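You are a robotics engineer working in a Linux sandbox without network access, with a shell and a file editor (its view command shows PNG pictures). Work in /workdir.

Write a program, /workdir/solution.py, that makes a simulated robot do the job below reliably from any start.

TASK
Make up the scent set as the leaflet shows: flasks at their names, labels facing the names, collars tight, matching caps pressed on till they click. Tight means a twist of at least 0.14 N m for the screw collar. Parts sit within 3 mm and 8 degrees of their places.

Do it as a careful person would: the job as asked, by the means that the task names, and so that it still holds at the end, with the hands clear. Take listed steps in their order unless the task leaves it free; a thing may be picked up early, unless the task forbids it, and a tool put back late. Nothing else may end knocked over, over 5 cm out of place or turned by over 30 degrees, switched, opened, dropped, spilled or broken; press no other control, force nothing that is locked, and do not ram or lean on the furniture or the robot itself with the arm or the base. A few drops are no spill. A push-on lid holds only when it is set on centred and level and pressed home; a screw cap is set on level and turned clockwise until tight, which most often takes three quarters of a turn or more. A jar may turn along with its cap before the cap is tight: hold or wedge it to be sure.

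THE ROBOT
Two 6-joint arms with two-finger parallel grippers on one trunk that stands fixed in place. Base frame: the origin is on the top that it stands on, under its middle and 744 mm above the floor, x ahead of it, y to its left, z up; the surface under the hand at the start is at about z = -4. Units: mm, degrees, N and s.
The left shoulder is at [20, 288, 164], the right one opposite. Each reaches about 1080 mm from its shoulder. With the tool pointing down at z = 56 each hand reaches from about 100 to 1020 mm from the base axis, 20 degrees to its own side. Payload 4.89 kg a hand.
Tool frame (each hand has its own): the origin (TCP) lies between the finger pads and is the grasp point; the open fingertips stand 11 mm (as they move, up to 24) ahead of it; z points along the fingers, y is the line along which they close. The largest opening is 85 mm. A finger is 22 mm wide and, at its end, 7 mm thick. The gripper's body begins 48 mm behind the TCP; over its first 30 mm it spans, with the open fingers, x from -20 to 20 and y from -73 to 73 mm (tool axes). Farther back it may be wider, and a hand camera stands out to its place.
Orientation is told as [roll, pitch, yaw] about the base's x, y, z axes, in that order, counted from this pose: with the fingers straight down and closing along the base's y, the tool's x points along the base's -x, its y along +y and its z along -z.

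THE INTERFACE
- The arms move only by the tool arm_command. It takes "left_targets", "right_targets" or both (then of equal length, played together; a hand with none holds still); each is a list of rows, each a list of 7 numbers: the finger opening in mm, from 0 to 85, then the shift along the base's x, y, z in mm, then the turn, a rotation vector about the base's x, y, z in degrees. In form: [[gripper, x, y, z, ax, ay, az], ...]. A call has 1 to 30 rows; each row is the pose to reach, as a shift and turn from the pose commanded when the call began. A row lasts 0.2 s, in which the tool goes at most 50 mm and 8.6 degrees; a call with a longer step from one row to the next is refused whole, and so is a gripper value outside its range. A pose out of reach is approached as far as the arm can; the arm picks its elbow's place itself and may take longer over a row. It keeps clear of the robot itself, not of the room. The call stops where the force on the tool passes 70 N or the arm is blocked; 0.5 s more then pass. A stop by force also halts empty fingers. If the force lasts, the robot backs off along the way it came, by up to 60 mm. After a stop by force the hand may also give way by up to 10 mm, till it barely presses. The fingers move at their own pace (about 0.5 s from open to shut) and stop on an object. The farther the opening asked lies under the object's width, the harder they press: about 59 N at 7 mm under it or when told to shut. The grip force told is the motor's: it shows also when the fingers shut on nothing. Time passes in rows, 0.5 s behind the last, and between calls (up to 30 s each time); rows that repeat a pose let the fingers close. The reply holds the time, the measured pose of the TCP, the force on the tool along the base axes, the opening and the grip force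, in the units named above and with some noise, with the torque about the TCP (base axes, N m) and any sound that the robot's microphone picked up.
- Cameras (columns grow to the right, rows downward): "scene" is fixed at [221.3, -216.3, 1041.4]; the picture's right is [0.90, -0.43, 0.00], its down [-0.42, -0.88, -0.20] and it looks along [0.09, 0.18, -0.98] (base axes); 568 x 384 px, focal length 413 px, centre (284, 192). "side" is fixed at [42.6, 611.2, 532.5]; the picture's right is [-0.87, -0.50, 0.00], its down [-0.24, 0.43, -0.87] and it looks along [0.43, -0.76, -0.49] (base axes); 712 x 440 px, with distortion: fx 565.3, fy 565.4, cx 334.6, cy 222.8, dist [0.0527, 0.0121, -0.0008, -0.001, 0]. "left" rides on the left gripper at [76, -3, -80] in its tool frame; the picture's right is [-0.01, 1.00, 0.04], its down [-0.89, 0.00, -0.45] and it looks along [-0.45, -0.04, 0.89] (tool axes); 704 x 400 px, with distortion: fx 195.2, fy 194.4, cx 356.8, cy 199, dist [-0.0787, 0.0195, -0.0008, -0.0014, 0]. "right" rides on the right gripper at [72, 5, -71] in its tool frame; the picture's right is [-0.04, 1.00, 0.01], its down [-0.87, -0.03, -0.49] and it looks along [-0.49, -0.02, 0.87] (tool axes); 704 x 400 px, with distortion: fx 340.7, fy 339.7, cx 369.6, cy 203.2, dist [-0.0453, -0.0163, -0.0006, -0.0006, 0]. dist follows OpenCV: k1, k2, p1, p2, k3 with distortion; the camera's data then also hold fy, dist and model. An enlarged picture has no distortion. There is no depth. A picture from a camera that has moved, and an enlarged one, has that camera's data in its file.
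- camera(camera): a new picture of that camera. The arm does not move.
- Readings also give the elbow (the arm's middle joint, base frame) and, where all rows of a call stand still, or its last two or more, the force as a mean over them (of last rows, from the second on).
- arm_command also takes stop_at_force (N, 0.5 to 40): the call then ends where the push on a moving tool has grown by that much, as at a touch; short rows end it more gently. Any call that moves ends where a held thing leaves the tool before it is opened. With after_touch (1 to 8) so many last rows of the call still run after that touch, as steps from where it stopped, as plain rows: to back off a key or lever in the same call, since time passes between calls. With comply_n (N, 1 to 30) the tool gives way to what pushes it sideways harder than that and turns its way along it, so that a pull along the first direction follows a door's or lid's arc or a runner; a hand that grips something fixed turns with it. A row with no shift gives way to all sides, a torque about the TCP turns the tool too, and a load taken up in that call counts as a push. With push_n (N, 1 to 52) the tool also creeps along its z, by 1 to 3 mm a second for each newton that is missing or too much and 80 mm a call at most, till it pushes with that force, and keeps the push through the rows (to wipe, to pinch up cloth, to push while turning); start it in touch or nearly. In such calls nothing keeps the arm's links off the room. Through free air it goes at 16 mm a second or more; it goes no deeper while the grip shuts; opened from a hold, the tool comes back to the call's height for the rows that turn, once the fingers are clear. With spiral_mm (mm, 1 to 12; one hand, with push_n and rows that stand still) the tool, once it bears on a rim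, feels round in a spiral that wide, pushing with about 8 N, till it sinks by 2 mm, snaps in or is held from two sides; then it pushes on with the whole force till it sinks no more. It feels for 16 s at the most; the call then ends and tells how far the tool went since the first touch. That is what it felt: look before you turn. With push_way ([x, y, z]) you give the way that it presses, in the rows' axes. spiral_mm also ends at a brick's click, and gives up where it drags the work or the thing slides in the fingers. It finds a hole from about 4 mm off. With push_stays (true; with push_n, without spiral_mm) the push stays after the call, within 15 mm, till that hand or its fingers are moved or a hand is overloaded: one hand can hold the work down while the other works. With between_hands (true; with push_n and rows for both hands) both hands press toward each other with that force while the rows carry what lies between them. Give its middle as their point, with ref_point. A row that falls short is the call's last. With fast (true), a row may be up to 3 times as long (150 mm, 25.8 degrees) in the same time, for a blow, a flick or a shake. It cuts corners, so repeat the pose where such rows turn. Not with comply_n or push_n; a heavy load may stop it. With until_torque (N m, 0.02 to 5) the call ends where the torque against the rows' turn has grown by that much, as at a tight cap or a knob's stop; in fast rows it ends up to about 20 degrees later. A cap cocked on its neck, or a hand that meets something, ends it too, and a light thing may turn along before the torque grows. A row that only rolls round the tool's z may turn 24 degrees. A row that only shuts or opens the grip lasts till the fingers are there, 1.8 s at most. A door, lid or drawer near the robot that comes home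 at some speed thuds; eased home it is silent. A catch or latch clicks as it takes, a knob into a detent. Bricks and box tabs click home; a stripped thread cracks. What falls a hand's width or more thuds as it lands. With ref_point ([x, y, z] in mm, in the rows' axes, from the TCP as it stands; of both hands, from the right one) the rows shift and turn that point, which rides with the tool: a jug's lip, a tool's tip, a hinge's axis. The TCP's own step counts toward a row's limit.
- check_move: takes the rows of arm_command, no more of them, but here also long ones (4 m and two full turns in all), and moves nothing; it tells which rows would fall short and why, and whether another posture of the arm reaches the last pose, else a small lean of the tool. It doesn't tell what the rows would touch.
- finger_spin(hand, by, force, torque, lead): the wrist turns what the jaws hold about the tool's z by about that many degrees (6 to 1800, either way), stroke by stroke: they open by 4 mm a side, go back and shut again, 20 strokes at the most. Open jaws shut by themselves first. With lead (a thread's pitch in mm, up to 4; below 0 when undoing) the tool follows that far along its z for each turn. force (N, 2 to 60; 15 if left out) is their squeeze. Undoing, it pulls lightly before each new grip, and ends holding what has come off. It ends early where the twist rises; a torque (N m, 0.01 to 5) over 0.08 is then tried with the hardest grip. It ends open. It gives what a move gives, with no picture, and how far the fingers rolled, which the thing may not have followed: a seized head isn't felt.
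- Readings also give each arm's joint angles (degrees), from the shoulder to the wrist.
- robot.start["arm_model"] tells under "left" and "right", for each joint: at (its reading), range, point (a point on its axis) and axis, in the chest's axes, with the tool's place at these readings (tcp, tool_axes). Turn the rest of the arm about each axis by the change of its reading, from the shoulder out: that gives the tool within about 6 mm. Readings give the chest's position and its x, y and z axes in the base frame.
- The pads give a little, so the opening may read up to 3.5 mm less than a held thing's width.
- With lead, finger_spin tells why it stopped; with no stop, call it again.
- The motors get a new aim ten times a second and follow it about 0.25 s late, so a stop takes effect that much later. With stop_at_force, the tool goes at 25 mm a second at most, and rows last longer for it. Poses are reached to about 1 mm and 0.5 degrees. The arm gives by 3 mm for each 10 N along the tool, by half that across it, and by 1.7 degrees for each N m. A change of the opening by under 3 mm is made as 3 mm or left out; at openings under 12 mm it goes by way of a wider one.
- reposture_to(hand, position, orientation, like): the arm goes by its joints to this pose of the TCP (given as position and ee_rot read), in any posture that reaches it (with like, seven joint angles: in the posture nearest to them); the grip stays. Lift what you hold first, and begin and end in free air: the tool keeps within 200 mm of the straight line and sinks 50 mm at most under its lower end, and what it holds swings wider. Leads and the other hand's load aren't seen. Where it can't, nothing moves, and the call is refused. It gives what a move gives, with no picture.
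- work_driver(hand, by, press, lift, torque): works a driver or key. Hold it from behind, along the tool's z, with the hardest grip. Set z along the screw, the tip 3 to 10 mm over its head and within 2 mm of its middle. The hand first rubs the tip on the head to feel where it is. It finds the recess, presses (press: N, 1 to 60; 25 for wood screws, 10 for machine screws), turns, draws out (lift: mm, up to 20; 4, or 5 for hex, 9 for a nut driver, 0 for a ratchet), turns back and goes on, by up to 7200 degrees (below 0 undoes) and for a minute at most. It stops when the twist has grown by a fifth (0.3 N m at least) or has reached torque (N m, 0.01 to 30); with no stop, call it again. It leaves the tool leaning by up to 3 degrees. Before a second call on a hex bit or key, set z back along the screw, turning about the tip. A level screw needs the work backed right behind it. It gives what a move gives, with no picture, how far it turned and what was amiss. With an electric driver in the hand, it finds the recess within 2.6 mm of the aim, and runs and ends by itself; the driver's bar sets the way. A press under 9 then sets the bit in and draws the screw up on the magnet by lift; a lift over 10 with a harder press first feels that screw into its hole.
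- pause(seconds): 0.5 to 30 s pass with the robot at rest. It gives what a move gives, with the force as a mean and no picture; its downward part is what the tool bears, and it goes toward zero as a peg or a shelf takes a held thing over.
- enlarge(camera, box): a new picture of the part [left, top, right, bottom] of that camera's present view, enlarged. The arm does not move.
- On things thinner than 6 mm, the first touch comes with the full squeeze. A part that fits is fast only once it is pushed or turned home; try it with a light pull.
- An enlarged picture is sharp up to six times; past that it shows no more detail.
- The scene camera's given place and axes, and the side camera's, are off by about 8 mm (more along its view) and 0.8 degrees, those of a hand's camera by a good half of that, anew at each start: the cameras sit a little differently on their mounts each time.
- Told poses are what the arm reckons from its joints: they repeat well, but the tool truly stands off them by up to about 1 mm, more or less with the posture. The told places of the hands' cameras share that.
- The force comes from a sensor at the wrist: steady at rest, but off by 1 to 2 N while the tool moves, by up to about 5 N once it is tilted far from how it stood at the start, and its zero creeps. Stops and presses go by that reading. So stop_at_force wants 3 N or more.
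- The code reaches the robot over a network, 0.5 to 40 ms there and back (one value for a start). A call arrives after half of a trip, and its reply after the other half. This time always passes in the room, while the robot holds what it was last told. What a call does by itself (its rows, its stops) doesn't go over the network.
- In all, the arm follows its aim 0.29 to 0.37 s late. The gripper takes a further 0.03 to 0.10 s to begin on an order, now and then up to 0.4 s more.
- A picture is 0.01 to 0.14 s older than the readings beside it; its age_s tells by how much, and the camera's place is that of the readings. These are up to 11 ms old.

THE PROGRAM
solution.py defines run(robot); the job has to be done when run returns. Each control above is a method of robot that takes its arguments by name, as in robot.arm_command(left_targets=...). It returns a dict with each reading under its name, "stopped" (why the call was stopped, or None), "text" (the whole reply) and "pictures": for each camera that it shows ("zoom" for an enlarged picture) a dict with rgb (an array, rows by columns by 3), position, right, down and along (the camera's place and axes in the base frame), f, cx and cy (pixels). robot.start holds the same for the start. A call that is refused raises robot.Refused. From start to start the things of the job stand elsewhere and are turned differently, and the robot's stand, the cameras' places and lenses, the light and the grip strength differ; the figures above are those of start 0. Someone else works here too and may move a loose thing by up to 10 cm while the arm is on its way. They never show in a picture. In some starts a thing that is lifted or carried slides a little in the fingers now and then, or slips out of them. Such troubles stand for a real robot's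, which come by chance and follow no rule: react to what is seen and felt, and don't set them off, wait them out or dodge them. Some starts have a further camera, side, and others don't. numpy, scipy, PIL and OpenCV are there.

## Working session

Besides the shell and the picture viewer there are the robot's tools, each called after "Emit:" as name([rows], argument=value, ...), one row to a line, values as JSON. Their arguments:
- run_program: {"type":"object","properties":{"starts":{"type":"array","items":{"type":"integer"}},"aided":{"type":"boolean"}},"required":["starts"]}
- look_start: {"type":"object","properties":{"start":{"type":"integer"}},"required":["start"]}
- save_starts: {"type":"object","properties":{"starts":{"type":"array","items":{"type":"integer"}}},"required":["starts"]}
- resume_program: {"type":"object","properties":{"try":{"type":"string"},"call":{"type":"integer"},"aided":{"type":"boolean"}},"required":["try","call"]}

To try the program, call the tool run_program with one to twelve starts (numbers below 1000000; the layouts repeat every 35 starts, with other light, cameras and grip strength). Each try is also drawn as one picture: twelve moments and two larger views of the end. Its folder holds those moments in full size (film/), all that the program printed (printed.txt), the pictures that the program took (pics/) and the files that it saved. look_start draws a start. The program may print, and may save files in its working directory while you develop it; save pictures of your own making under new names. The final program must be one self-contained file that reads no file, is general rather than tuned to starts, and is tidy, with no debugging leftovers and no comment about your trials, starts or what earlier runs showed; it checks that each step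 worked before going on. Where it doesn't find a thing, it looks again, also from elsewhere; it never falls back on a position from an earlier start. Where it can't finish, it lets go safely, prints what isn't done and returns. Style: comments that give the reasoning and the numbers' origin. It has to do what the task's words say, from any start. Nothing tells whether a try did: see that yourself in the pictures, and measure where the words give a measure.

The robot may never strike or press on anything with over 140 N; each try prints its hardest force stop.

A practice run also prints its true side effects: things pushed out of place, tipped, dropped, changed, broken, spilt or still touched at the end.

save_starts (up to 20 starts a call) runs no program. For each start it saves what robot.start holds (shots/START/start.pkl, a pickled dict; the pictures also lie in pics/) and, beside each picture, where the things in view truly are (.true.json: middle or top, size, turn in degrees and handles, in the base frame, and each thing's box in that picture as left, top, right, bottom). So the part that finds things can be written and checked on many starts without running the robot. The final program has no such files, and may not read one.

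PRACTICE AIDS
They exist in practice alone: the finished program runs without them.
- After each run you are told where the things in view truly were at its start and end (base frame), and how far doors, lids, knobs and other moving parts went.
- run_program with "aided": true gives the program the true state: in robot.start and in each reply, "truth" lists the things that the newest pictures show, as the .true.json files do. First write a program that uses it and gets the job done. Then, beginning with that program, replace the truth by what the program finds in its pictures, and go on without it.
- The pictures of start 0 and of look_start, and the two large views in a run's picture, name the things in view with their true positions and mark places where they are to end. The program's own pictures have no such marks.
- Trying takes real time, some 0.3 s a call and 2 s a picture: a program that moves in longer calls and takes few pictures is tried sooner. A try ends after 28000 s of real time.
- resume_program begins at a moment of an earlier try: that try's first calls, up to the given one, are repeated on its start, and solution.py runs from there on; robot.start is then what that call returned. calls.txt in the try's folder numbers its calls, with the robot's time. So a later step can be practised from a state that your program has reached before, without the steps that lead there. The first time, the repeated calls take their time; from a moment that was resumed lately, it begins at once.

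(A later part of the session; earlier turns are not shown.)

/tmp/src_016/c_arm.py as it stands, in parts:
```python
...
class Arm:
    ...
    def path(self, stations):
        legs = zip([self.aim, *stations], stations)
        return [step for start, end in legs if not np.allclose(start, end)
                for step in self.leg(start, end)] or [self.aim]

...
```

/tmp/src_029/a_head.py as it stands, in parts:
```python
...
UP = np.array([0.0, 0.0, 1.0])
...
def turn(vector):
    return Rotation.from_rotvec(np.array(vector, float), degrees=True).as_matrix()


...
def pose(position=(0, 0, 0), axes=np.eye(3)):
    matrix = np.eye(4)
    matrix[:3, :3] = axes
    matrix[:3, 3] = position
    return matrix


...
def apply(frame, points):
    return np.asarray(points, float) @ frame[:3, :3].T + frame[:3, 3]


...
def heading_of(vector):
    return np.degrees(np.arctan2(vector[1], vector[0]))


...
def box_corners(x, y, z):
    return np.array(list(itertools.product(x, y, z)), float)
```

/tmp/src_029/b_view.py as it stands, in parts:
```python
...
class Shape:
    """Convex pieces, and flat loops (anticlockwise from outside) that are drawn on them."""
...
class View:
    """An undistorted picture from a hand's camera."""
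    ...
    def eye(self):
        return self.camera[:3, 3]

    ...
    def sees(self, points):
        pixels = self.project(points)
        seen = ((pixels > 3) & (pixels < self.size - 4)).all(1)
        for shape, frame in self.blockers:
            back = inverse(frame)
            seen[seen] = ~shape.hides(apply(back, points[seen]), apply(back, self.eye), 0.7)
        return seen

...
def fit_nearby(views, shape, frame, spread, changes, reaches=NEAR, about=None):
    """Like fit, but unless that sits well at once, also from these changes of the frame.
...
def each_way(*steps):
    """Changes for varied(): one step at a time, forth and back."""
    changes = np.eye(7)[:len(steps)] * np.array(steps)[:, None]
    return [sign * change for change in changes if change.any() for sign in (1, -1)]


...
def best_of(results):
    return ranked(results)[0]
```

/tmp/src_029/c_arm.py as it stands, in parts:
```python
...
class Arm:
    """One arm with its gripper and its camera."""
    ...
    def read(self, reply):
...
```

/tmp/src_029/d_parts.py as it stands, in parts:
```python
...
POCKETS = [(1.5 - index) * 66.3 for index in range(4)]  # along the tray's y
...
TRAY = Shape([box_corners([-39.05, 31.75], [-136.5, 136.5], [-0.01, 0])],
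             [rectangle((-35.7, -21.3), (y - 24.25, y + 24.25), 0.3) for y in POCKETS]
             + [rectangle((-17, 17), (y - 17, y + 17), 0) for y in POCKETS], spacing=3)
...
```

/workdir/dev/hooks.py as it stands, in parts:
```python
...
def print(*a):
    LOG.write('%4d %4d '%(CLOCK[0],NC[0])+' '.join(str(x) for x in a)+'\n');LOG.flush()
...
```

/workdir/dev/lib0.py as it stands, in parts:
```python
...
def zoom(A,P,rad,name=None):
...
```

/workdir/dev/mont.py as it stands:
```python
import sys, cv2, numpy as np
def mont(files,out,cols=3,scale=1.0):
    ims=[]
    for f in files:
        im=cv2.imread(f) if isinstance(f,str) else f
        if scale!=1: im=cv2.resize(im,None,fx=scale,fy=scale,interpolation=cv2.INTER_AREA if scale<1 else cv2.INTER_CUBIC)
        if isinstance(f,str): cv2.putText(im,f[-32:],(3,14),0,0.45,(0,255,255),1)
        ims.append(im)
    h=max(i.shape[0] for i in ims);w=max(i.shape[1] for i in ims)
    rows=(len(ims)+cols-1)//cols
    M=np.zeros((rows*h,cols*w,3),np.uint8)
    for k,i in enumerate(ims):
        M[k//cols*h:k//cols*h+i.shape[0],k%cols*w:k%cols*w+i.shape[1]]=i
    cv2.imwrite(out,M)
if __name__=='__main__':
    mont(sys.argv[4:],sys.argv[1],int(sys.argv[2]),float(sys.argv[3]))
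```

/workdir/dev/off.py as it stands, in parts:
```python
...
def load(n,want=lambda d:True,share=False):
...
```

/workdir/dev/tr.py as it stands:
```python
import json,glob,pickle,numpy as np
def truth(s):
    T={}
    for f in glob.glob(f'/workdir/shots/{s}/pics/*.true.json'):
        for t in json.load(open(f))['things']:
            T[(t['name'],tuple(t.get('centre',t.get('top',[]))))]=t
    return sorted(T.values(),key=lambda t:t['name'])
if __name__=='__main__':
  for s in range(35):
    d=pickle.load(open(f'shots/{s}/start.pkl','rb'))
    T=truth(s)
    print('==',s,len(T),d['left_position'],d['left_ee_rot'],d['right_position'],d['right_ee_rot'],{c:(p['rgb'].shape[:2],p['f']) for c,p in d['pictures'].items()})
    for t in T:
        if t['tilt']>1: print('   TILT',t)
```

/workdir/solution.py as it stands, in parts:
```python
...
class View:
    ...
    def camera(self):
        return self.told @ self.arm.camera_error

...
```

Emit:
run_program(starts=[152,153,154,155,156,157,158,159,160,161,162,163])

```text
start 152: the program ran to its end; ended at 1311 s after 871 calls; force stops 0; side effects: none; picture: runs/031_start152/film.png
truly, at the start (base frame, mm): rose flask middle [298.0, 349.0, 37.0], turned -32.0 degrees; spray pump middle [434.0, 317.0, 48.0], turned 155.0 degrees; violet flask middle [265.0, 202.0, 37.0], turned -106.0 degrees; spray pump middle [438.0, 268.0, 48.0], turned 102.0 degrees; lime flask middle [347.0, 208.0, 37.0], turned -51.0 degrees; spray pump middle [441.0, 219.0, 48.0], turned 80.0 degrees; amber flask middle [156.0, 293.0, 26.0], turned 61.0 degrees; spray pump middle [445.0, 171.0, 48.0], turned -87.0 degrees; screw collar middle [287.0, -180.0, 13.0], turned -86.0 degrees; pink flask cap middle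 [374.0, -287.0, 18.0], turned -112.0 degrees; screw collar middle [458.0, -117.0, 13.0], turned 140.0 degrees; purple flask cap middle [275.0, -265.0, 18.0], turned 75.0 degrees; screw collar middle [356.0, -175.0, 13.0], turned -86.0 degrees; green flask cap middle [406.0, -380.0, 7.0], turned 149.0 degrees; screw collar middle [474.0, -158.0, 13.0], turned -81.0 degrees; orange flask cap middle [452.0, -299.0, 18.0], turned 30.0 degrees
truly, at the end (base frame, mm): rose flask middle [296.0, 109.0, 47.0], turned -86.0 degrees; spray pump middle [300.0, 42.0, 66.0], turned 179.0 degrees; violet flask middle [301.0, 42.0, 47.0], turned -86.0 degrees; spray pump middle [305.0, -25.0, 66.0], turned 123.0 degrees; lime flask middle [306.0, -25.0, 47.0], turned -86.0 degrees; spray pump middle [297.0, 108.0, 66.0], turned 79.0 degrees; amber flask middle [310.0, -91.0, 47.0], turned -86.0 degrees; spray pump middle [310.0, -91.0, 66.0], turned -179.0 degrees; screw collar middle [296.0, 109.0, 82.0], turned 53.0 degrees; pink flask cap middle [296.0, 109.0, 102.0], turned -62.0 degrees; screw collar middle [306.0, -25.0, 82.0], turned -19.0 degrees; purple flask cap middle [301.0, 42.0, 102.0], turned 150.0 degrees; screw collar middle [301.0, 42.0, 82.0], turned 84.0 degrees; green flask cap middle [306.0, -25.0, 102.0], turned -91.0 degrees; screw collar middle [310.0, -91.0, 82.0], turned 134.0 degrees; orange flask cap middle [310.0, -91.0, 102.0], turned 60.0 degrees

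start 153: the program ran to its end; ended at 1250 s after 1001 calls; force stops 0; side effects: none; picture: runs/031_start153/film.png
truly, at the start (base frame, mm): rose flask middle [351.0, 340.0, 35.0], turned 110.0 degrees; spray pump middle [435.0, 299.0, 46.0], turned -87.0 degrees; violet flask middle [275.0, 288.0, 35.0], turned -47.0 degrees; spray pump middle [438.0, 251.0, 46.0], turned 107.0 degrees; lime flask middle [347.0, 193.0, 35.0], turned -52.0 degrees; spray pump middle [441.0, 203.0, 46.0], turned -87.0 degrees; amber flask middle [229.0, 314.0, 35.0], turned -115.0 degrees; spray pump middle [443.0, 155.0, 46.0], turned -113.0 degrees; screw collar middle [284.0, -187.0, 12.0], turned -87.0 degrees; pink flask cap middle [448.0, -308.0, 16.0], turned 178.0 degrees; screw collar middle [246.0, -279.0, 12.0], turned 8.0 degrees; purple flask cap middle [422.0, -56.0, 16.0], turned -111.0 degrees; screw collar middle [351.0, -184.0, 12.0], turned -87.0 degrees; green flask cap middle [461.0, -187.0, 16.0], turned -74.0 degrees; screw collar middle [355.0, -246.0, 12.0], turned -87.0 degrees; orange flask cap middle [437.0, -256.0, 16.0], turned 90.0 degrees
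truly, at the end (base frame, mm): rose flask middle [297.0, 95.0, 45.0], turned -88.0 degrees; spray pump middle [303.0, -36.0, 63.0], turned -73.0 degrees; violet flask middle [300.0, 30.0, 45.0], turned -87.0 degrees; spray pump middle [301.0, 30.0, 63.0], turned 7.0 degrees; lime flask middle [304.0, -36.0, 45.0], turned -88.0 degrees; spray pump middle [296.0, 95.0, 63.0], turned -86.0 degrees; amber flask middle [308.0, -101.0, 45.0], turned -87.0 degrees; spray pump middle [308.0, -101.0, 63.0], turned 126.0 degrees; screw collar middle [304.0, -36.0, 79.0], turned -71.0 degrees; pink flask cap middle [297.0, 95.0, 99.0], turned -47.0 degrees; screw collar middle [297.0, 95.0, 79.0], turned -8.0 degrees; purple flask cap middle [300.0, 30.0, 99.0], turned -127.0 degrees; screw collar middle [308.0, -101.0, 79.0], turned -75.0 degrees; green flask cap middle [304.0, -36.0, 99.0], turned -40.0 degrees; screw collar middle [300.0, 30.0, 79.0], turned -13.0 degrees; orange flask cap middle [308.0, -101.0, 99.0], turned 105.0 degrees
violet flask: the left arm stopped in row 5 (left hand): the held thing left the tool; the commanded pose is now the measured one

start 154: the program ran to its end; ended at 1411 s after 1043 calls; force stops 0; side effects: none; picture: runs/031_start154/film.png
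truly, at the start (base frame, mm): rose flask middle [403.0, 269.0, 43.0], turned -151.0 degrees; spray pump middle [477.0, 223.0, 54.0], turned 141.0 degrees; violet flask middle [291.0, 142.0, 43.0], turned -117.0 degrees; spray pump middle [472.0, 174.0, 54.0], turned 147.0 degrees; lime flask middle [371.0, 132.0, 43.0], turned -62.0 degrees; spray pump middle [466.0, 126.0, 54.0], turned 90.0 degrees; amber flask middle [235.0, 308.0, 33.0], turned 73.0 degrees; spray pump middle [460.0, 77.0, 54.0], turned 13.0 degrees; screw collar middle [241.0, -236.0, 20.0], turned -97.0 degrees; pink flask cap middle [375.0, -329.0, 24.0], turned 78.0 degrees; screw collar middle [471.0, -161.0, 20.0], turned -145.0 degrees; purple flask cap middle [400.0, -217.0, 24.0], turned 65.0 degrees; screw collar middle [308.0, -244.0, 20.0], turned -97.0 degrees; green flask cap middle [332.0, -458.0, 12.0], turned 12.0 degrees; screw collar middle [298.0, -346.0, 20.0], turned -158.0 degrees; orange flask cap middle [217.0, -334.0, 24.0], turned -110.0 degrees
truly, at the end (base frame, mm): rose flask middle [303.0, 44.0, 53.0], turned -98.0 degrees; spray pump middle [287.0, -88.0, 72.0], turned 120.0 degrees; violet flask middle [295.0, -22.0, 53.0], turned -97.0 degrees; spray pump middle [295.0, -22.0, 72.0], turned -169.0 degrees; lime flask middle [287.0, -87.0, 53.0], turned -97.0 degrees; spray pump middle [303.0, 44.0, 72.0], turned 149.0 degrees; amber flask middle [279.0, -153.0, 53.0], turned -97.0 degrees; spray pump middle [279.0, -153.0, 72.0], turned -2.0 degrees; screw collar middle [287.0, -87.0, 88.0], turned -23.0 degrees; pink flask cap middle [303.0, 44.0, 108.0], turned 137.0 degrees; screw collar middle [279.0, -154.0, 88.0], turned 41.0 degrees; purple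 flask cap middle [295.0, -22.0, 108.0], turned 95.0 degrees; screw collar middle [295.0, -22.0, 88.0], turned 22.0 degrees; green flask cap middle [287.0, -87.0, 108.0], turned -133.0 degrees; screw collar middle [303.0, 44.0, 88.0], turned 41.0 degrees; orange flask cap middle [279.0, -153.0, 108.0], turned -82.0 degrees

start 155: the program ran to its end; ended at 1269 s after 1006 calls; force stops 0; side effects: none; picture: runs/031_start155/film.png
truly, at the start (base frame, mm): rose flask middle [278.0, 269.0, 38.0], turned -160.0 degrees; spray pump middle [456.0, 220.0, 48.0], turned -95.0 degrees; violet flask middle [282.0, 137.0, 38.0], turned -115.0 degrees; spray pump middle [452.0, 174.0, 48.0], turned 139.0 degrees; lime flask middle [358.0, 131.0, 38.0], turned -60.0 degrees; spray pump middle [448.0, 128.0, 48.0], turned 29.0 degrees; amber flask middle [378.0, 257.0, 38.0], turned 109.0 degrees; spray pump middle [444.0, 82.0, 48.0], turned 27.0 degrees; screw collar middle [247.0, -222.0, 16.0], turned -95.0 degrees; pink flask cap middle [382.0, -275.0, 20.0], turned 148.0 degrees; screw collar middle [277.0, -355.0, 16.0], turned 104.0 degrees; purple flask cap middle [408.0, -310.0, 20.0], turned 106.0 degrees; screw collar middle [311.0, -227.0, 16.0], turned -95.0 degrees; green flask cap middle [335.0, -428.0, 9.0], turned 48.0 degrees; screw collar middle [306.0, -287.0, 16.0], turned -95.0 degrees; orange flask cap middle [414.0, -142.0, 20.0], turned 8.0 degrees
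truly, at the end (base frame, mm): rose flask middle [296.0, 45.0, 47.0], turned -95.0 degrees; spray pump middle [292.0, -17.0, 65.0], turned -50.0 degrees; violet flask middle [291.0, -17.0, 47.0], turned -95.0 degrees; spray pump middle [280.0, -142.0, 65.0], turned -176.0 degrees; lime flask middle [286.0, -80.0, 47.0], turned -95.0 degrees; spray pump middle [296.0, 45.0, 65.0], turned -79.0 degrees; amber flask middle [281.0, -142.0, 47.0], turned -95.0 degrees; spray pump middle [286.0, -81.0, 65.0], turned 57.0 degrees; screw collar middle [286.0, -80.0, 80.0], turned -41.0 degrees; pink flask cap middle [296.0, 45.0, 99.0], turned -22.0 degrees; screw collar middle [296.0, 45.0, 80.0], turned -86.0 degrees; purple flask cap middle [291.0, -17.0, 99.0], turned 121.0 degrees; screw collar middle [281.0, -142.0, 80.0], turned 64.0 degrees; green flask cap middle [286.0, -80.0, 99.0], turned -177.0 degrees; screw collar middle [291.0, -17.0, 80.0], turned 19.0 degrees; orange flask cap middle [281.0, -142.0, 99.0], turned 23.0 degrees
rose cap: the fingers, 0 mm apart, don't hold the cap

start 156: the program ran to its end; ended at 1257 s after 953 calls; force stops 0; side effects: none; picture: runs/031_start156/film.png
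truly, at the start (base frame, mm): rose flask middle [313.0, 490.0, 33.0], turned 136.0 degrees; spray pump middle [406.0, 399.0, 54.0], turned -86.0 degrees; violet flask middle [243.0, 287.0, 44.0], turned -106.0 degrees; spray pump middle [410.0, 351.0, 54.0], turned -86.0 degrees; lime flask middle [322.0, 292.0, 44.0], turned -51.0 degrees; spray pump middle [413.0, 304.0, 54.0], turned -39.0 degrees; amber flask middle [215.0, 391.0, 44.0], turned 50.0 degrees; spray pump middle [417.0, 256.0, 54.0], turned -129.0 degrees; screw collar middle [264.0, -83.0, 21.0], turned -86.0 degrees; pink flask cap middle [445.0, -70.0, 25.0], turned 133.0 degrees; screw collar middle [256.0, -177.0, 21.0], turned -137.0 degrees; purple flask cap middle [425.0, -147.0, 25.0], turned 166.0 degrees; screw collar middle [331.0, -79.0, 21.0], turned -86.0 degrees; green flask cap middle [385.0, -269.0, 14.0], turned 31.0 degrees; screw collar middle [369.0, -18.0, 21.0], turned -176.0 degrees; orange flask cap middle [327.0, -183.0, 25.0], turned 133.0 degrees
truly, at the end (base frame, mm): rose flask middle [272.0, 196.0, 53.0], turned -87.0 degrees; spray pump middle [282.0, 67.0, 71.0], turned -158.0 degrees; violet flask middle [277.0, 132.0, 53.0], turned -87.0 degrees; spray pump middle [278.0, 132.0, 71.0], turned -41.0 degrees; lime flask middle [282.0, 67.0, 53.0], turned -86.0 degrees; spray pump middle [273.0, 196.0, 71.0], turned -25.0 degrees; amber flask middle [286.0, 3.0, 53.0], turned -87.0 degrees; spray pump middle [286.0, 2.0, 71.0], turned -146.0 degrees; screw collar middle [272.0, 196.0, 87.0], turned 48.0 degrees; pink flask cap middle [272.0, 196.0, 107.0], turned 120.0 degrees; screw collar middle [282.0, 67.0, 87.0], turned 19.0 degrees; purple flask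 cap middle [277.0, 132.0, 107.0], turned -164.0 degrees; screw collar middle [286.0, 3.0, 87.0], turned 87.0 degrees; green flask cap middle [282.0, 67.0, 107.0], turned 157.0 degrees; screw collar middle [277.0, 132.0, 87.0], turned -17.0 degrees; orange flask cap middle [286.0, 3.0, 107.0], turned 163.0 degrees
rose collar: the fingers, 0 mm apart, don't hold the collar

start 157: the program ran to its end; ended at 1368 s after 1109 calls; force stops 0; side effects: none; picture: runs/031_start157/film.png
truly, at the start (base frame, mm): rose flask middle [199.0, 108.0, 36.0], turned 174.0 degrees; spray pump middle [404.0, 109.0, 46.0], turned -116.0 degrees; violet flask middle [242.0, -13.0, 36.0], turned -103.0 degrees; spray pump middle [410.0, 60.0, 46.0], turned -83.0 degrees; lime flask middle [322.0, -4.0, 36.0], turned -48.0 degrees; spray pump middle [415.0, 12.0, 46.0], turned -1.0 degrees; amber flask middle [263.0, 118.0, 36.0], turned -85.0 degrees; spray pump middle [431.0, -64.0, 46.0], turned -129.0 degrees; screw collar middle [281.0, -391.0, 12.0], turned -83.0 degrees; pink flask cap middle [395.0, -429.0, 16.0], turned 97.0 degrees; screw collar middle [258.0, -502.0, 12.0], turned 171.0 degrees; purple flask cap middle [439.0, -360.0, 16.0], turned -158.0 degrees; screw collar middle [348.0, -383.0, 12.0], turned -83.0 degrees; green flask cap middle [408.0, -528.0, 16.0], turned -37.0 degrees; screw collar middle [356.0, -446.0, 12.0], turned -83.0 degrees; orange flask cap middle [388.0, -261.0, 16.0], turned -131.0 degrees
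truly, at the end (base frame, mm): rose flask middle [276.0, -105.0, 45.0], turned -83.0 degrees; spray pump middle [277.0, -105.0, 64.0], turned -85.0 degrees; violet flask middle [284.0, -171.0, 45.0], turned -83.0 degrees; spray pump middle [284.0, -171.0, 64.0], turned -69.0 degrees; lime flask middle [292.0, -236.0, 45.0], turned -83.0 degrees; spray pump middle [292.0, -236.0, 64.0], turned 0.0 degrees; amber flask middle [299.0, -302.0, 45.0], turned -84.0 degrees; spray pump middle [299.0, -302.0, 64.0], turned -143.0 degrees; screw collar middle [284.0, -171.0, 80.0], turned -162.0 degrees; pink flask cap middle [276.0, -105.0, 100.0], turned 158.0 degrees; screw collar middle [276.0, -105.0, 80.0], turned -157.0 degrees; purple flask cap middle [284.0, -171.0, 100.0], turned -126.0 degrees; screw collar middle [299.0, -302.0, 80.0], turned 100.0 degrees; green flask cap middle [292.0, -236.0, 100.0], turned -15.0 degrees; screw collar middle [292.0, -236.0, 80.0], turned 30.0 degrees; orange flask cap middle [299.0, -302.0, 100.0], turned 171.0 degrees
violet cap: the cap has not clicked
lime cap: the cap has not clicked

start 158: the program ran to its end; ended at 1252 s after 1007 calls; force stops 0; side effects: none; picture: runs/031_start158/film.png
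truly, at the start (base frame, mm): rose flask middle [326.0, 204.0, 35.0], turned 47.0 degrees; spray pump middle [415.0, 147.0, 46.0], turned -25.0 degrees; violet flask middle [241.0, 41.0, 35.0], turned -109.0 degrees; spray pump middle [416.0, 98.0, 46.0], turned -89.0 degrees; lime flask middle [322.0, 43.0, 35.0], turned -54.0 degrees; spray pump middle [417.0, 49.0, 46.0], turned -89.0 degrees; amber flask middle [152.0, 170.0, 25.0], turned 177.0 degrees; spray pump middle [418.0, 0.0, 46.0], turned -89.0 degrees; screw collar middle [243.0, -340.0, 12.0], turned -89.0 degrees; pink flask cap middle [394.0, -477.0, 16.0], turned 118.0 degrees; screw collar middle [214.0, -440.0, 12.0], turned 53.0 degrees; purple flask cap middle [287.0, -424.0, 16.0], turned 31.0 degrees; screw collar middle [343.0, -323.0, 12.0], turned 10.0 degrees; green flask cap middle [377.0, -183.0, 16.0], turned 122.0 degrees; screw collar middle [371.0, -375.0, 12.0], turned -49.0 degrees; orange flask cap middle [427.0, -286.0, 16.0], turned 17.0 degrees
truly, at the end (base frame, mm): rose flask middle [267.0, -54.0, 45.0], turned -90.0 degrees; spray pump middle [266.0, -54.0, 64.0], turned -115.0 degrees; violet flask middle [268.0, -121.0, 45.0], turned -89.0 degrees; spray pump middle [270.0, -187.0, 64.0], turned -29.0 degrees; lime flask middle [269.0, -187.0, 45.0], turned -89.0 degrees; spray pump middle [268.0, -121.0, 64.0], turned -105.0 degrees; amber flask middle [271.0, -253.0, 45.0], turned -89.0 degrees; spray pump middle [270.0, -254.0, 64.0], turned -73.0 degrees; screw collar middle [271.0, -253.0, 80.0], turned 19.0 degrees; pink flask cap middle [267.0, -54.0, 100.0], turned -167.0 degrees; screw collar middle [267.0, -54.0, 80.0], turned -149.0 degrees; purple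 flask cap middle [268.0, -121.0, 100.0], turned 86.0 degrees; screw collar middle [269.0, -187.0, 80.0], turned -161.0 degrees; green flask cap middle [269.0, -187.0, 100.0], turned 92.0 degrees; screw collar middle [268.0, -121.0, 80.0], turned 169.0 degrees; orange flask cap middle [271.0, -253.0, 100.0], turned 17.0 degrees

start 159: the program ran to its end; ended at 1257 s after 928 calls; force stops 0; side effects: none; picture: runs/031_start159/film.png
truly, at the start (base frame, mm): rose flask middle [282.0, 316.0, 43.0], turned 9.0 degrees; spray pump middle [431.0, 301.0, 54.0], turned -26.0 degrees; violet flask middle [258.0, 190.0, 43.0], turned -107.0 degrees; spray pump middle [433.0, 252.0, 54.0], turned -87.0 degrees; lime flask middle [340.0, 193.0, 43.0], turned -52.0 degrees; spray pump middle [435.0, 203.0, 54.0], turned 143.0 degrees; amber flask middle [208.0, 299.0, 43.0], turned 112.0 degrees; spray pump middle [437.0, 153.0, 54.0], turned -172.0 degrees; screw collar middle [270.0, -194.0, 20.0], turned -87.0 degrees; pink flask cap middle [444.0, -85.0, 24.0], turned 2.0 degrees; screw collar middle [392.0, -278.0, 20.0], turned -142.0 degrees; purple flask cap middle [262.0, -329.0, 24.0], turned 50.0 degrees; screw collar middle [339.0, -191.0, 20.0], turned -87.0 degrees; green flask cap middle [435.0, -360.0, 24.0], turned -177.0 degrees; screw collar middle [342.0, -254.0, 20.0], turned -87.0 degrees; orange flask cap middle [400.0, -188.0, 24.0], turned 10.0 degrees
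truly, at the end (base frame, mm): rose flask middle [287.0, 95.0, 53.0], turned -88.0 degrees; spray pump middle [290.0, 28.0, 72.0], turned -103.0 degrees; violet flask middle [290.0, 29.0, 53.0], turned -88.0 degrees; spray pump middle [296.0, -106.0, 72.0], turned -73.0 degrees; lime flask middle [293.0, -38.0, 53.0], turned -88.0 degrees; spray pump middle [287.0, 95.0, 72.0], turned 143.0 degrees; amber flask middle [296.0, -105.0, 53.0], turned -87.0 degrees; spray pump middle [292.0, -39.0, 72.0], turned -127.0 degrees; screw collar middle [290.0, 29.0, 88.0], turned -114.0 degrees; pink flask cap middle [287.0, 95.0, 109.0], turned 32.0 degrees; screw collar middle [287.0, 95.0, 88.0], turned -93.0 degrees; purple flask cap middle [290.0, 29.0, 109.0], turned 164.0 degrees; screw collar middle [296.0, -105.0, 88.0], turned -175.0 degrees; green flask cap middle [293.0, -38.0, 109.0], turned 3.0 degrees; screw collar middle [293.0, -38.0, 88.0], turned -38.0 degrees; orange flask cap middle [296.0, -105.0, 109.0], turned 25.0 degrees

start 160: the program ran to its end; ended at 1279 s after 860 calls; force stops 0; side effects: none; picture: runs/031_start160/film.png
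truly, at the start (base frame, mm): rose flask middle [325.0, 291.0, 39.0], turned 177.0 degrees; spray pump middle [404.0, 275.0, 49.0], turned -3.0 degrees; violet flask middle [239.0, 162.0, 39.0], turned -106.0 degrees; spray pump middle [407.0, 227.0, 49.0], turned -66.0 degrees; lime flask middle [318.0, 168.0, 39.0], turned -51.0 degrees; spray pump middle [411.0, 179.0, 49.0], turned 177.0 degrees; amber flask middle [226.0, 288.0, 39.0], turned -133.0 degrees; spray pump middle [414.0, 131.0, 49.0], turned 46.0 degrees; screw collar middle [262.0, -212.0, 16.0], turned -86.0 degrees; pink flask cap middle [326.0, -334.0, 20.0], turned -124.0 degrees; screw collar middle [266.0, -274.0, 16.0], turned -86.0 degrees; purple flask cap middle [382.0, -242.0, 20.0], turned 44.0 degrees; screw collar middle [407.0, -306.0, 16.0], turned -53.0 degrees; green flask cap middle [393.0, -364.0, 20.0], turned -165.0 degrees; screw collar middle [396.0, -93.0, 16.0], turned 166.0 degrees; orange flask cap middle [426.0, -194.0, 20.0], turned 143.0 degrees
truly, at the end (base frame, mm): rose flask middle [269.0, 70.0, 48.0], turned -86.0 degrees; spray pump middle [274.0, 4.0, 67.0], turned -90.0 degrees; violet flask middle [274.0, 5.0, 48.0], turned -86.0 degrees; spray pump middle [278.0, -60.0, 67.0], turned -52.0 degrees; lime flask middle [279.0, -60.0, 48.0], turned -86.0 degrees; spray pump middle [270.0, 70.0, 67.0], turned -158.0 degrees; amber flask middle [284.0, -126.0, 48.0], turned -86.0 degrees; spray pump middle [284.0, -125.0, 67.0], turned 79.0 degrees; screw collar middle [284.0, -126.0, 82.0], turned -4.0 degrees; pink flask cap middle [269.0, 70.0, 102.0], turned -79.0 degrees; screw collar middle [274.0, 5.0, 82.0], turned 77.0 degrees; purple flask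 cap middle [274.0, 5.0, 102.0], turned 89.0 degrees; screw collar middle [269.0, 70.0, 82.0], turned -176.0 degrees; green flask cap middle [279.0, -60.0, 102.0], turned 15.0 degrees; screw collar middle [279.0, -60.0, 82.0], turned -97.0 degrees; orange flask cap middle [284.0, -126.0, 102.0], turned 157.0 degrees

start 161: the program ran to its end; ended at 1235 s after 831 calls; force stops 0; side effects: none; picture: runs/031_start161/film.png
truly, at the start (base frame, mm): rose flask middle [309.0, 243.0, 32.0], turned 149.0 degrees; spray pump middle [427.0, 150.0, 52.0], turned -161.0 degrees; violet flask middle [164.0, 108.0, 32.0], turned -79.0 degrees; spray pump middle [432.0, 104.0, 52.0], turned -83.0 degrees; lime flask middle [348.0, 42.0, 42.0], turned -48.0 degrees; spray pump middle [438.0, 57.0, 52.0], turned -83.0 degrees; amber flask middle [215.0, 178.0, 42.0], turned -169.0 degrees; spray pump middle [443.0, 11.0, 52.0], turned -83.0 degrees; screw collar middle [310.0, -329.0, 20.0], turned -83.0 degrees; pink flask cap middle [471.0, -250.0, 23.0], turned -11.0 degrees; screw collar middle [318.0, -390.0, 20.0], turned -83.0 degrees; purple flask cap middle [467.0, -431.0, 23.0], turned -8.0 degrees; screw collar middle [394.0, -249.0, 20.0], turned 117.0 degrees; green flask cap middle [485.0, -184.0, 23.0], turned 149.0 degrees; screw collar middle [383.0, -382.0, 20.0], turned -83.0 degrees; orange flask cap middle [455.0, -385.0, 23.0], turned -2.0 degrees
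truly, at the end (base frame, mm): rose flask middle [306.0, -55.0, 51.0], turned -84.0 degrees; spray pump middle [313.0, -118.0, 69.0], turned 82.0 degrees; violet flask middle [313.0, -118.0, 51.0], turned -83.0 degrees; spray pump middle [320.0, -182.0, 69.0], turned -68.0 degrees; lime flask middle [320.0, -182.0, 51.0], turned -83.0 degrees; spray pump middle [306.0, -55.0, 69.0], turned -64.0 degrees; amber flask middle [328.0, -245.0, 51.0], turned -83.0 degrees; spray pump middle [328.0, -245.0, 69.0], turned -101.0 degrees; screw collar middle [320.0, -182.0, 85.0], turned 127.0 degrees; pink flask cap middle [306.0, -55.0, 104.0], turned -27.0 degrees; screw collar middle [306.0, -55.0, 85.0], turned -128.0 degrees; purple flask cap middle [313.0, -118.0, 104.0], turned 66.0 degrees; screw collar middle [328.0, -245.0, 85.0], turned 41.0 degrees; green flask cap middle [320.0, -182.0, 104.0], turned 179.0 degrees; screw collar middle [313.0, -118.0, 85.0], turned -98.0 degrees; orange flask cap middle [328.0, -245.0, 104.0], turned 13.0 degrees

start 162: the program ran to its end; ended at 1533 s after 1141 calls; force stops 0; side effects: none; picture: runs/031_start162/film.png
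truly, at the start (base frame, mm): rose flask middle [299.0, 332.0, 35.0], turned -121.0 degrees; spray pump middle [415.0, 287.0, 45.0], turned -85.0 degrees; violet flask middle [220.0, 275.0, 35.0], turned 142.0 degrees; spray pump middle [419.0, 240.0, 45.0], turned -105.0 degrees; lime flask middle [331.0, 180.0, 35.0], turned -50.0 degrees; spray pump middle [423.0, 192.0, 45.0], turned -147.0 degrees; amber flask middle [173.0, 320.0, 24.0], turned 110.0 degrees; spray pump middle [427.0, 145.0, 45.0], turned -17.0 degrees; screw collar middle [278.0, -196.0, 12.0], turned -85.0 degrees; pink flask cap middle [431.0, -318.0, 16.0], turned -88.0 degrees; screw collar middle [225.0, -282.0, 1.0], turned -20.0 degrees; purple flask cap middle [373.0, -77.0, 16.0], turned -153.0 degrees; screw collar middle [345.0, -190.0, 12.0], turned -85.0 degrees; green flask cap middle [398.0, -388.0, 4.0], turned 3.0 degrees; screw collar middle [450.0, -165.0, 12.0], turned 141.0 degrees; orange flask cap middle [274.0, -305.0, 16.0], turned 176.0 degrees
truly, at the end (base frame, mm): rose flask middle [284.0, 83.0, 44.0], turned -86.0 degrees; spray pump middle [299.0, -109.0, 62.0], turned -98.0 degrees; violet flask middle [289.0, 19.0, 44.0], turned -85.0 degrees; spray pump middle [289.0, 19.0, 62.0], turned -73.0 degrees; lime flask middle [294.0, -45.0, 44.0], turned -85.0 degrees; spray pump middle [284.0, 84.0, 62.0], turned -116.0 degrees; amber flask middle [300.0, -110.0, 44.0], turned -85.0 degrees; spray pump middle [295.0, -45.0, 62.0], turned -31.0 degrees; screw collar middle [289.0, 19.0, 78.0], turned 13.0 degrees; pink flask cap middle [284.0, 83.0, 98.0], turned 47.0 degrees; screw collar middle [284.0, 83.0, 78.0], turned 167.0 degrees; purple flask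 cap middle [289.0, 19.0, 98.0], turned -109.0 degrees; screw collar middle [300.0, -110.0, 78.0], turned 96.0 degrees; green flask cap middle [294.0, -45.0, 98.0], turned 153.0 degrees; screw collar middle [294.0, -45.0, 78.0], turned -47.0 degrees; orange flask cap middle [300.0, -110.0, 98.0], turned -169.0 degrees

start 163: the program ran to its end; ended at 1210 s after 956 calls; force stops 0; side effects: none; picture: runs/031_start163/film.png
truly, at the start (base frame, mm): rose flask middle [308.0, 219.0, 40.0], turned 55.0 degrees; spray pump middle [411.0, 175.0, 51.0], turned 9.0 degrees; violet flask middle [238.0, 67.0, 40.0], turned -108.0 degrees; spray pump middle [412.0, 126.0, 51.0], turned 71.0 degrees; lime flask middle [319.0, 69.0, 40.0], turned -53.0 degrees; spray pump middle [414.0, 77.0, 51.0], turned 9.0 degrees; amber flask middle [197.0, 212.0, 40.0], turned -144.0 degrees; spray pump middle [415.0, 28.0, 51.0], turned 59.0 degrees; screw collar middle [246.0, -315.0, 16.0], turned -88.0 degrees; pink flask cap middle [302.0, -392.0, 20.0], turned -132.0 degrees; screw collar middle [431.0, -227.0, 16.0], turned 152.0 degrees; purple flask cap middle [238.0, -408.0, 20.0], turned -162.0 degrees; screw collar middle [314.0, -313.0, 16.0], turned -88.0 degrees; green flask cap middle [372.0, -469.0, 20.0], turned 143.0 degrees; screw collar middle [412.0, -393.0, 16.0], turned 137.0 degrees; orange flask cap middle [471.0, -343.0, 20.0], turned -151.0 degrees
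truly, at the end (base frame, mm): rose flask middle [272.0, -29.0, 50.0], turned -92.0 degrees; spray pump middle [271.0, -95.0, 68.0], turned -6.0 degrees; violet flask middle [271.0, -95.0, 50.0], turned -92.0 degrees; spray pump middle [269.0, -163.0, 68.0], turned -35.0 degrees; lime flask middle [269.0, -162.0, 50.0], turned -92.0 degrees; spray pump middle [272.0, -29.0, 68.0], turned -9.0 degrees; amber flask middle [267.0, -228.0, 50.0], turned -92.0 degrees; spray pump middle [267.0, -228.0, 68.0], turned 88.0 degrees; screw collar middle [271.0, -95.0, 84.0], turned 81.0 degrees; pink flask cap middle [272.0, -29.0, 105.0], turned -57.0 degrees; screw collar middle [267.0, -228.0, 84.0], turned -25.0 degrees; purple flask cap middle [271.0, -95.0, 105.0], turned -117.0 degrees; screw collar middle [269.0, -162.0, 84.0], turned -171.0 degrees; green flask cap middle [269.0, -162.0, 105.0], turned 158.0 degrees; screw collar middle [272.0, -29.0, 84.0], turned -1.0 degrees; orange flask cap middle [267.0, -228.0, 105.0], turned 164.0 degrees
```

```bash
cd /workdir; head -3 runs/031_start157/calls.txt | cut -c1-250; grep -n -iE "snap|click|spin|torque" runs/031_start157/calls.txt | cut -c1-220 | head -20; echo; grep -n -iE "snap|click|spin|torque" runs/031_start163/calls.txt | cut -c1-220 | head -24; cat runs/031_start157/printed.txt
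```

```text
1 0.1 s check_move
2 3.9 s arm_command
3 5.3 s arm_command
575:575 655.6 s finger_spin
709:709 847.9 s finger_spin
758:758 976.7 s finger_spin
807:807 1103.4 s finger_spin

470:470 558.9 s finger_spin
596:596 726.3 s finger_spin
645:645 851.4 s finger_spin
704:704 986.1 s finger_spin
violet cap: the cap has not clicked
lime cap: the cap has not clicked
```

View /workdir/runs/031_start163/film.png

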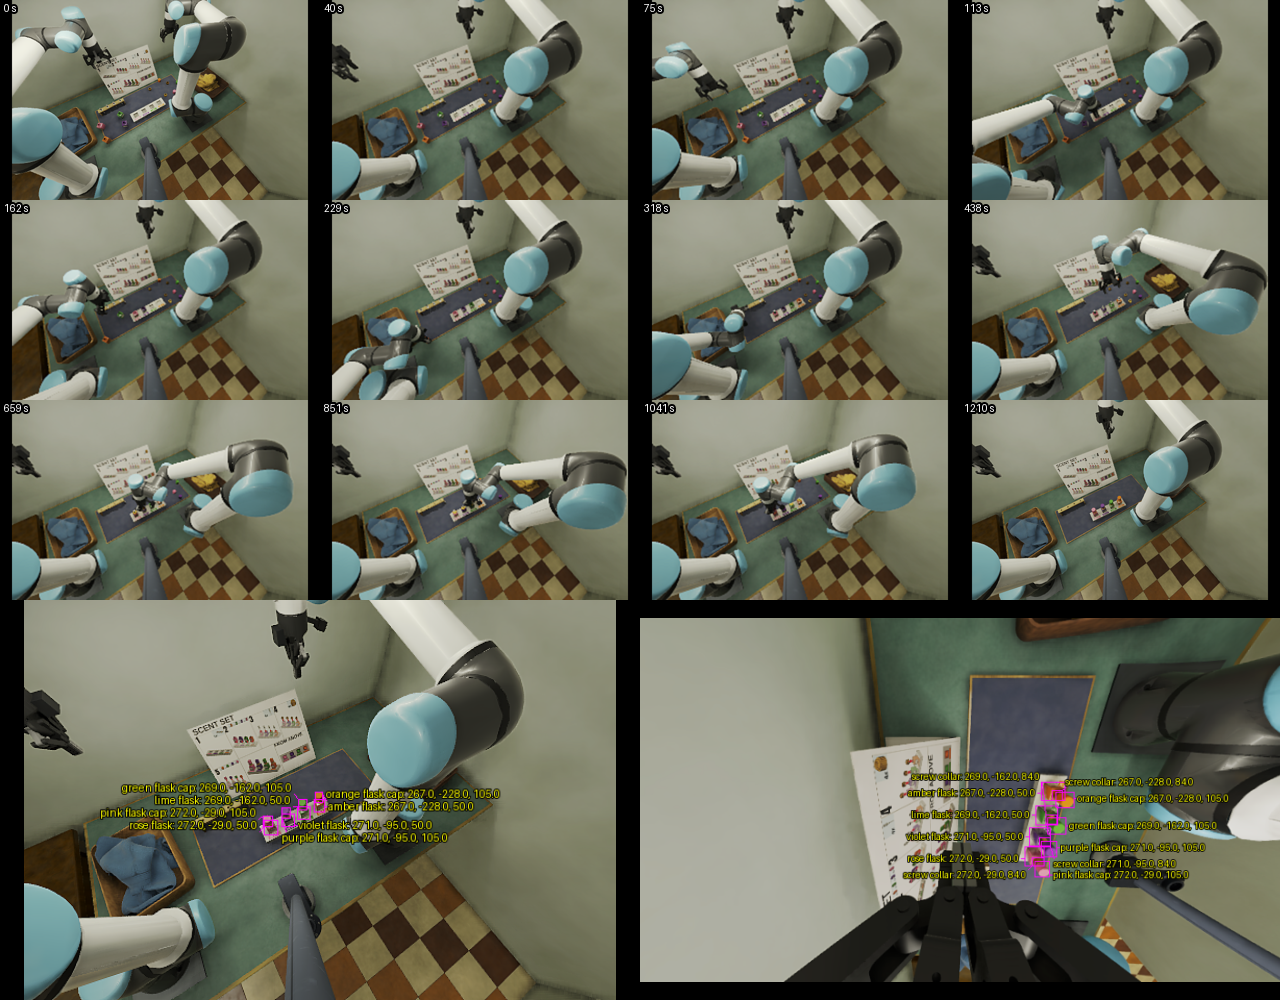

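```bash
cd /workdir; ls runs/031_start163/pics | tail -4; python - <<'EOF'
import json,glob
f=sorted(glob.glob('/workdir/runs/031_start163/pics/*zoom.json'))
print(len(f)); print(json.load(open(f[-1])) if f else '')
EOF
grep -h -o "tray moved.*" runs/02[5-9]_*/log.txt runs/030_*/log.txt | grep " r\[" ; for s in 140 144; do echo == $s; grep -E "finger_spin|'by'|until_torque| tray v" runs/030_start$s/log.txt | cut -c1-260; done
```

```text
995_zoom.json
995_zoom.png
998_zoom.json
998_zoom.png
192
{'position': [182.1, -246.3, 250.9], 'right': [-0.1678, 0.9854, -0.0297], 'down': [0.9125, 0.1666, 0.3734], 'along': [0.373, 0.0355, -0.9272], 'f': 414.6, 'cx': 318.3, 'cy': 118.5, 'age_s': 0.052}
tray moved d[ 0.8  0.3 -0.0] r[-0.0 -0.0 -0.2]
tray moved d[-0.3  0.0  0.0] r[-0.0  0.0 -0.3]
tray moved d[-0.2 -0.6 -0.0] r[ 0.0 -0.0 -0.3]
tray moved d[ 0.2  0.1 -0.0] r[ 0.0 -0.0 -0.3]
tray moved d[ 0.6 -0.1 -0.0] r[ 0.1  0.0 -0.1]
tray moved d[-0.1  0.2  0.0] r[-0.0 -0.0 -0.6]
tray moved d[ 0.4  0.7 -0.0] r[-0.0  0.0 -1.3]
tray moved d[0.7 0.1 0.0] r[-0.0  0.0 -0.2]
tray moved d[0.1 0.5 0.0] r[-0.0 -0.0 -1.4]
tray moved d[-0.0  0.8  0.0] r[-0.0  0.0 -1.1]
tray moved d[-1.4  0.2 -0.0] r[ 0.0 -0.0  0.1]
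tray moved d[ 0.0 -0.1  0.0] r[ 0.0  0.0 -0.2]
== 140
 635  535    > {'hand': 'right', 'by': 1400, 'force': 10, 'torque': 0.06, 'lead': 2.0} [297.6, -37.5, 102.0] F [-1.0, 0.7, -0.4] w 36.7 {'stopped': 'the twist at the wrist rose to the torque asked for', 'fingers rolled': 968.0, 'strokes': 8}
 640  539    > {'push_n': 20, 'until_torque': 0.3} [298.0, -37.2, 101.9] F [-0.8, 0.4, 0.8] w 24.8 {'stopped': 'stopped in row 4 (right hand): the torque grew by the amount asked; the commanded pose is '}
 801  654    > {'hand': 'right', 'by': 1400, 'force': 10, 'torque': 0.06, 'lead': 2.0} [295.7, -103.8, 102.6] F [-1.4, 0.2, -0.7] w 36.7 {'stopped': 'the twist at the wrist rose to the torque asked for', 'fingers rolled': 968.0, 'strokes': 8}
 807  658    > {'push_n': 20, 'until_torque': 0.3} [296.1, -103.5, 102.6] F [-0.9, 0.2, 0.6] w 24.8 {'stopped': 'stopped in row 4 (right hand): the torque grew by the amount asked; the commanded pose is '}
 927  703    > {'hand': 'right', 'by': 1400, 'force': 10, 'torque': 0.06, 'lead': 2.0} [293.2, -169.7, 102.6] F [-1.2, 0.0, -0.4] w 38.0 {'stopped': 'the twist at the wrist rose to the torque asked for', 'fingers rolled': 968.0, 'strokes': 8}
 933  707    > {'push_n': 20, 'until_torque': 0.3} [293.4, -169.7, 102.7] F [-0.9, 0.2, 0.7] w 24.8 {'stopped': 'stopped in row 4 (right hand): the torque grew by the amount asked; the commanded pose is '}
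1093  818    > {'hand': 'right', 'by': 1400, 'force': 10, 'torque': 0.06, 'lead': 2.0} [291.0, -236.6, 104.7] F [-1.5, 0.4, -0.9] w 36.7 {'stopped': 'the twist at the wrist rose to the torque asked for', 'fingers rolled': 968.0, 'strokes': 8}
1098  822    > {'push_n': 20, 'until_torque': 0.3} [291.3, -236.4, 104.7] F [-1.4, 0.2, 0.6] w 24.8 {'stopped': 'stopped in row 4 (right hand): the torque grew by the amount asked; the commanded pose is '}
== 144
 617  556    > {'hand': 'right', 'by': 1400, 'force': 10, 'torque': 0.06, 'lead': 2.0} [282.9, 5.8, 96.4] F [-0.7, 0.4, -0.2] w 36.0 {'fingers rolled': 1050.0, 'strokes': 7}
 651  557    > {'hand': 'right', 'by': 1400, 'force': 10, 'torque': 0.06, 'lead': 2.0} [282.3, 5.0, 95.6] F [-0.2, 0.2, 0.2] w 36.5 {'stopped': 'the twist at the wrist rose to the torque asked for', 'fingers rolled': 225.0, 'strokes': 4}
 657  561    > {'push_n': 20, 'until_torque': 0.3} [282.4, 5.3, 95.5] F [-0.1, 0.0, 2.2] w 24.5 {'stopped': 'stopped in row 4 (right hand): the torque grew by the amount asked; the commanded pose is '}
 771  606    > {'hand': 'right', 'by': 1400, 'force': 10, 'torque': 0.06, 'lead': 2.0} [283.3, -58.7, 97.4] F [-0.5, 0.3, 0.6] w 36.0 {'fingers rolled': 1050.0, 'strokes': 7}
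 804  607    > {'hand': 'right', 'by': 1400, 'force': 10, 'torque': 0.06, 'lead': 2.0} [284.6, -58.0, 96.5] F [0.1, 0.6, 0.6] w 36.5 {'stopped': 'the twist at the wrist rose to the torque asked for', 'fingers rolled': 225.0, 'strokes': 4}
 810  611    > {'push_n': 20, 'until_torque': 0.3} [284.8, -58.0, 96.5] F [-0.3, -0.2, 1.9] w 24.5 {'stopped': 'stopped in row 4 (right hand): the torque grew by the amount asked; the commanded pose is '}
 928  659    > {'hand': 'right', 'by': 1400, 'force': 10, 'torque': 0.06, 'lead': 2.0} [284.3, -123.2, 96.7] F [-0.1, 0.4, 0.2] w 35.3 {'fingers rolled': 1050.0, 'strokes': 7}
 962  660    > {'hand': 'right', 'by': 1400, 'force': 10, 'torque': 0.06, 'lead': 2.0} [284.2, -122.5, 95.9] F [-0.1, -0.1, -0.1] w 35.3 {'stopped': 'the twist at the wrist rose to the torque asked for', 'fingers rolled': 225.0, 'strokes': 4}
 967  664    > {'push_n': 20, 'until_torque': 0.3} [284.7, -122.4, 95.9] F [-0.1, -0.2, 1.5] w 23.5 {'stopped': 'stopped in row 4 (right hand): the torque grew by the amount asked; the commanded pose is '}
1077  709    > {'hand': 'right', 'by': 1400, 'force': 10, 'torque': 0.06, 'lead': 2.0} [283.8, -186.8, 96.7] F [-0.6, 0.1, 0.4] w 35.3 {'fingers rolled': 1050.0, 'strokes': 7}
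1110  710    > {'hand': 'right', 'by': 1400, 'force': 10, 'torque': 0.06, 'lead': 2.0} [283.5, -186.9, 94.9] F [-0.3, 0.2, -0.3] w 34.8 {'stopped': 'the twist at the wrist rose to the torque asked for', 'fingers rolled': 225.0, 'strokes': 4}
1116  714    > {'push_n': 20, 'until_torque': 0.3} [283.8, -186.8, 94.9] F [-0.2, -0.3, 1.7] w 24.0 {'stopped': 'stopped in row 4 (right hand): the torque grew by the amount asked; the commanded pose is '}
```

```bash
cd /workdir && grep -E "push_n': 20\}" runs/030_start140/log.txt | cut -c1-200; sed -n 466,480p runs/031_start163/calls.txt; cat > /tmp/t163.py <<'EOF'
exec(open('/workdir/dev/off.py').read())
import json
D='/workdir/runs/031_start163'
a=Arm.__new__(Arm);a.camera_error=np.eye(4);a.white=np.ones(3,np.float32);a.width=85;a.mount=pose([72,5,-71],turn([0,-28,0])@turn([0,0,90]))
for f in sorted(glob.glob(D+'/pics/*zoom.json'),key=lambda f:int(os.path.basename(f).split('_')[0])):
    p=json.load(open(f));n=int(os.path.basename(f).split('_')[0])
    p['rgb']=cv2.imread(f[:-4]+'png')[...,::-1];v=View(p,a);v.blockers=[(Shape([box_corners([0,1],[0,1],[0,1])]),pose([0,0,-500]))]
    t=pose([270,-129,32.5]);pk=apply(t,[[0,y,0] for y in POCKETS])
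    if not v.sees(pk).any() or 90<n<400: continue
    s,fr=best_of([fit_nearby([v],TRAY,t@pose(axes=turn(UP*h)),[4,4,6,0,0,2,0],each_way(4,4)) for h in(-2,2)])
    if s>.55: print(n,'%.2f %.1f'%(s,heading_of(fr[:3,0])),end=' | ')
EOF
python /tmp/t163.py
```

```text
 639  538    > {'push_n': 20} [297.9, -37.2, 101.9] F [-3.6, -0.5, 17.5] w 24.8 {}
 805  657    > {'push_n': 20} [295.9, -103.6, 102.6] F [-4.2, -0.4, 18.2] w 24.8 {}
 932  706    > {'push_n': 20} [293.6, -169.5, 102.6] F [-6.0, -3.0, 19.9] w 24.8 {}
1097  821    > {'push_n': 20} [291.2, -236.2, 104.7] F [-7.2, -1.3, 19.9] w 24.8 {}
466 485.6 s arm_command
467 485.6 s check_move
468 487.9 s arm_command
469 490.5 s arm_command
470 558.9 s finger_spin
471 559.9 s arm_command
472 561.0 s arm_command
473 562.7 s arm_command
474 564.6 s arm_command
475 565.7 s arm_command
476 567.0 s arm_command
477 568.2 s arm_command
478 568.2 s check_move
479 568.2 s check_move
480 570.1 s arm_command
13 0.86 2.3 | 22 0.68 2.5 | 26 0.96 2.3 | 35 0.93 2.2 | 40 1.00 2.3 | 50 0.89 1.3 | 55 0.97 1.4 | 61 0.92 1.4 | 66 0.98 1.4 | 71 0.95 1.4 | 75 0.89 1.3 | 80 0.94 1.2 | 85 0.89 1.4 | 89 0.90 1.3 | 404 0.83 1.3 | 409 0.61 1.6 | 414 0.69 1.4 | 429 0.87 1.3 | 440 0.84 1.4 | 449 0.61 2.3 | 536 0.96 1.1 | 547 0.72 1.0 | 548 0.62 1.0 | 609 0.71 1.0 | 614 0.66 1.0 | 660 0.87 -0.0 | 666 0.66 0.3 | 772 0.59 -1.0 | 801 0.60 -0.9 | 812 0.68 -1.0 | 826 0.64 -1.0 | 837 0.63 -1.0 | 849 0.72 -0.9 | 939 0.63 -1.0 | 949 0.79 -0.8 | 
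```

```bash
cd /workdir && cp solution.py /tmp/solution_031.py && cat > dev/e8.py <<'EOF'
import numpy as np
FORCE=10
def run(robot):
    def state(tag):
        T=robot.camera(camera='scene').get('truth');T=T['things'] if isinstance(T,dict) else T
        U=robot.camera(camera='right').get('truth');U=U['things'] if isinstance(U,dict) else U
        D={t['name']:t for t in T+U if t['name'].endswith('flask')}
        print(tag,[(n[0],t['centre'][:2],t['yaw']) for n,t in D.items()])
    state('before')
    r=robot.finger_spin(hand='right',by=1400,force=FORCE,torque=0.06,lead=2.0)
    print(r['stopped'],r['fingers rolled'],r['right_force'])
    state('spun')
    back=(robot.start['right_ee_rot'][2]-r['right_ee_rot'][2]+180)%360-180
    n=int(abs(back)/7)+1
    robot.arm_command(right_targets=[[39,0,0,0,0,0,back*(i+1)/n] for i in range(n)])
    r=robot.arm_command(right_targets=[[0]*7]);print(r['right_force'],r['right_ft_torque'])
    state('gripped')
    r=robot.arm_command(right_targets=[[0]*7]*5,push_n=20);print(r['right_force'],r['right_ft_torque'])
    r=robot.arm_command(right_targets=[[0,0,0,0,0,0,-a] for a in range(2,61,2)],push_n=20,until_torque=.3);print(r['stopped'][:70],r['right_force'],r['right_ft_torque'])
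    state('twisted')
    robot.arm_command(right_targets=[[39,0,0,0,0,0,0]]);state('open')
EOF
cp dev/e8.py solution.py
```

```text
(no output)
```

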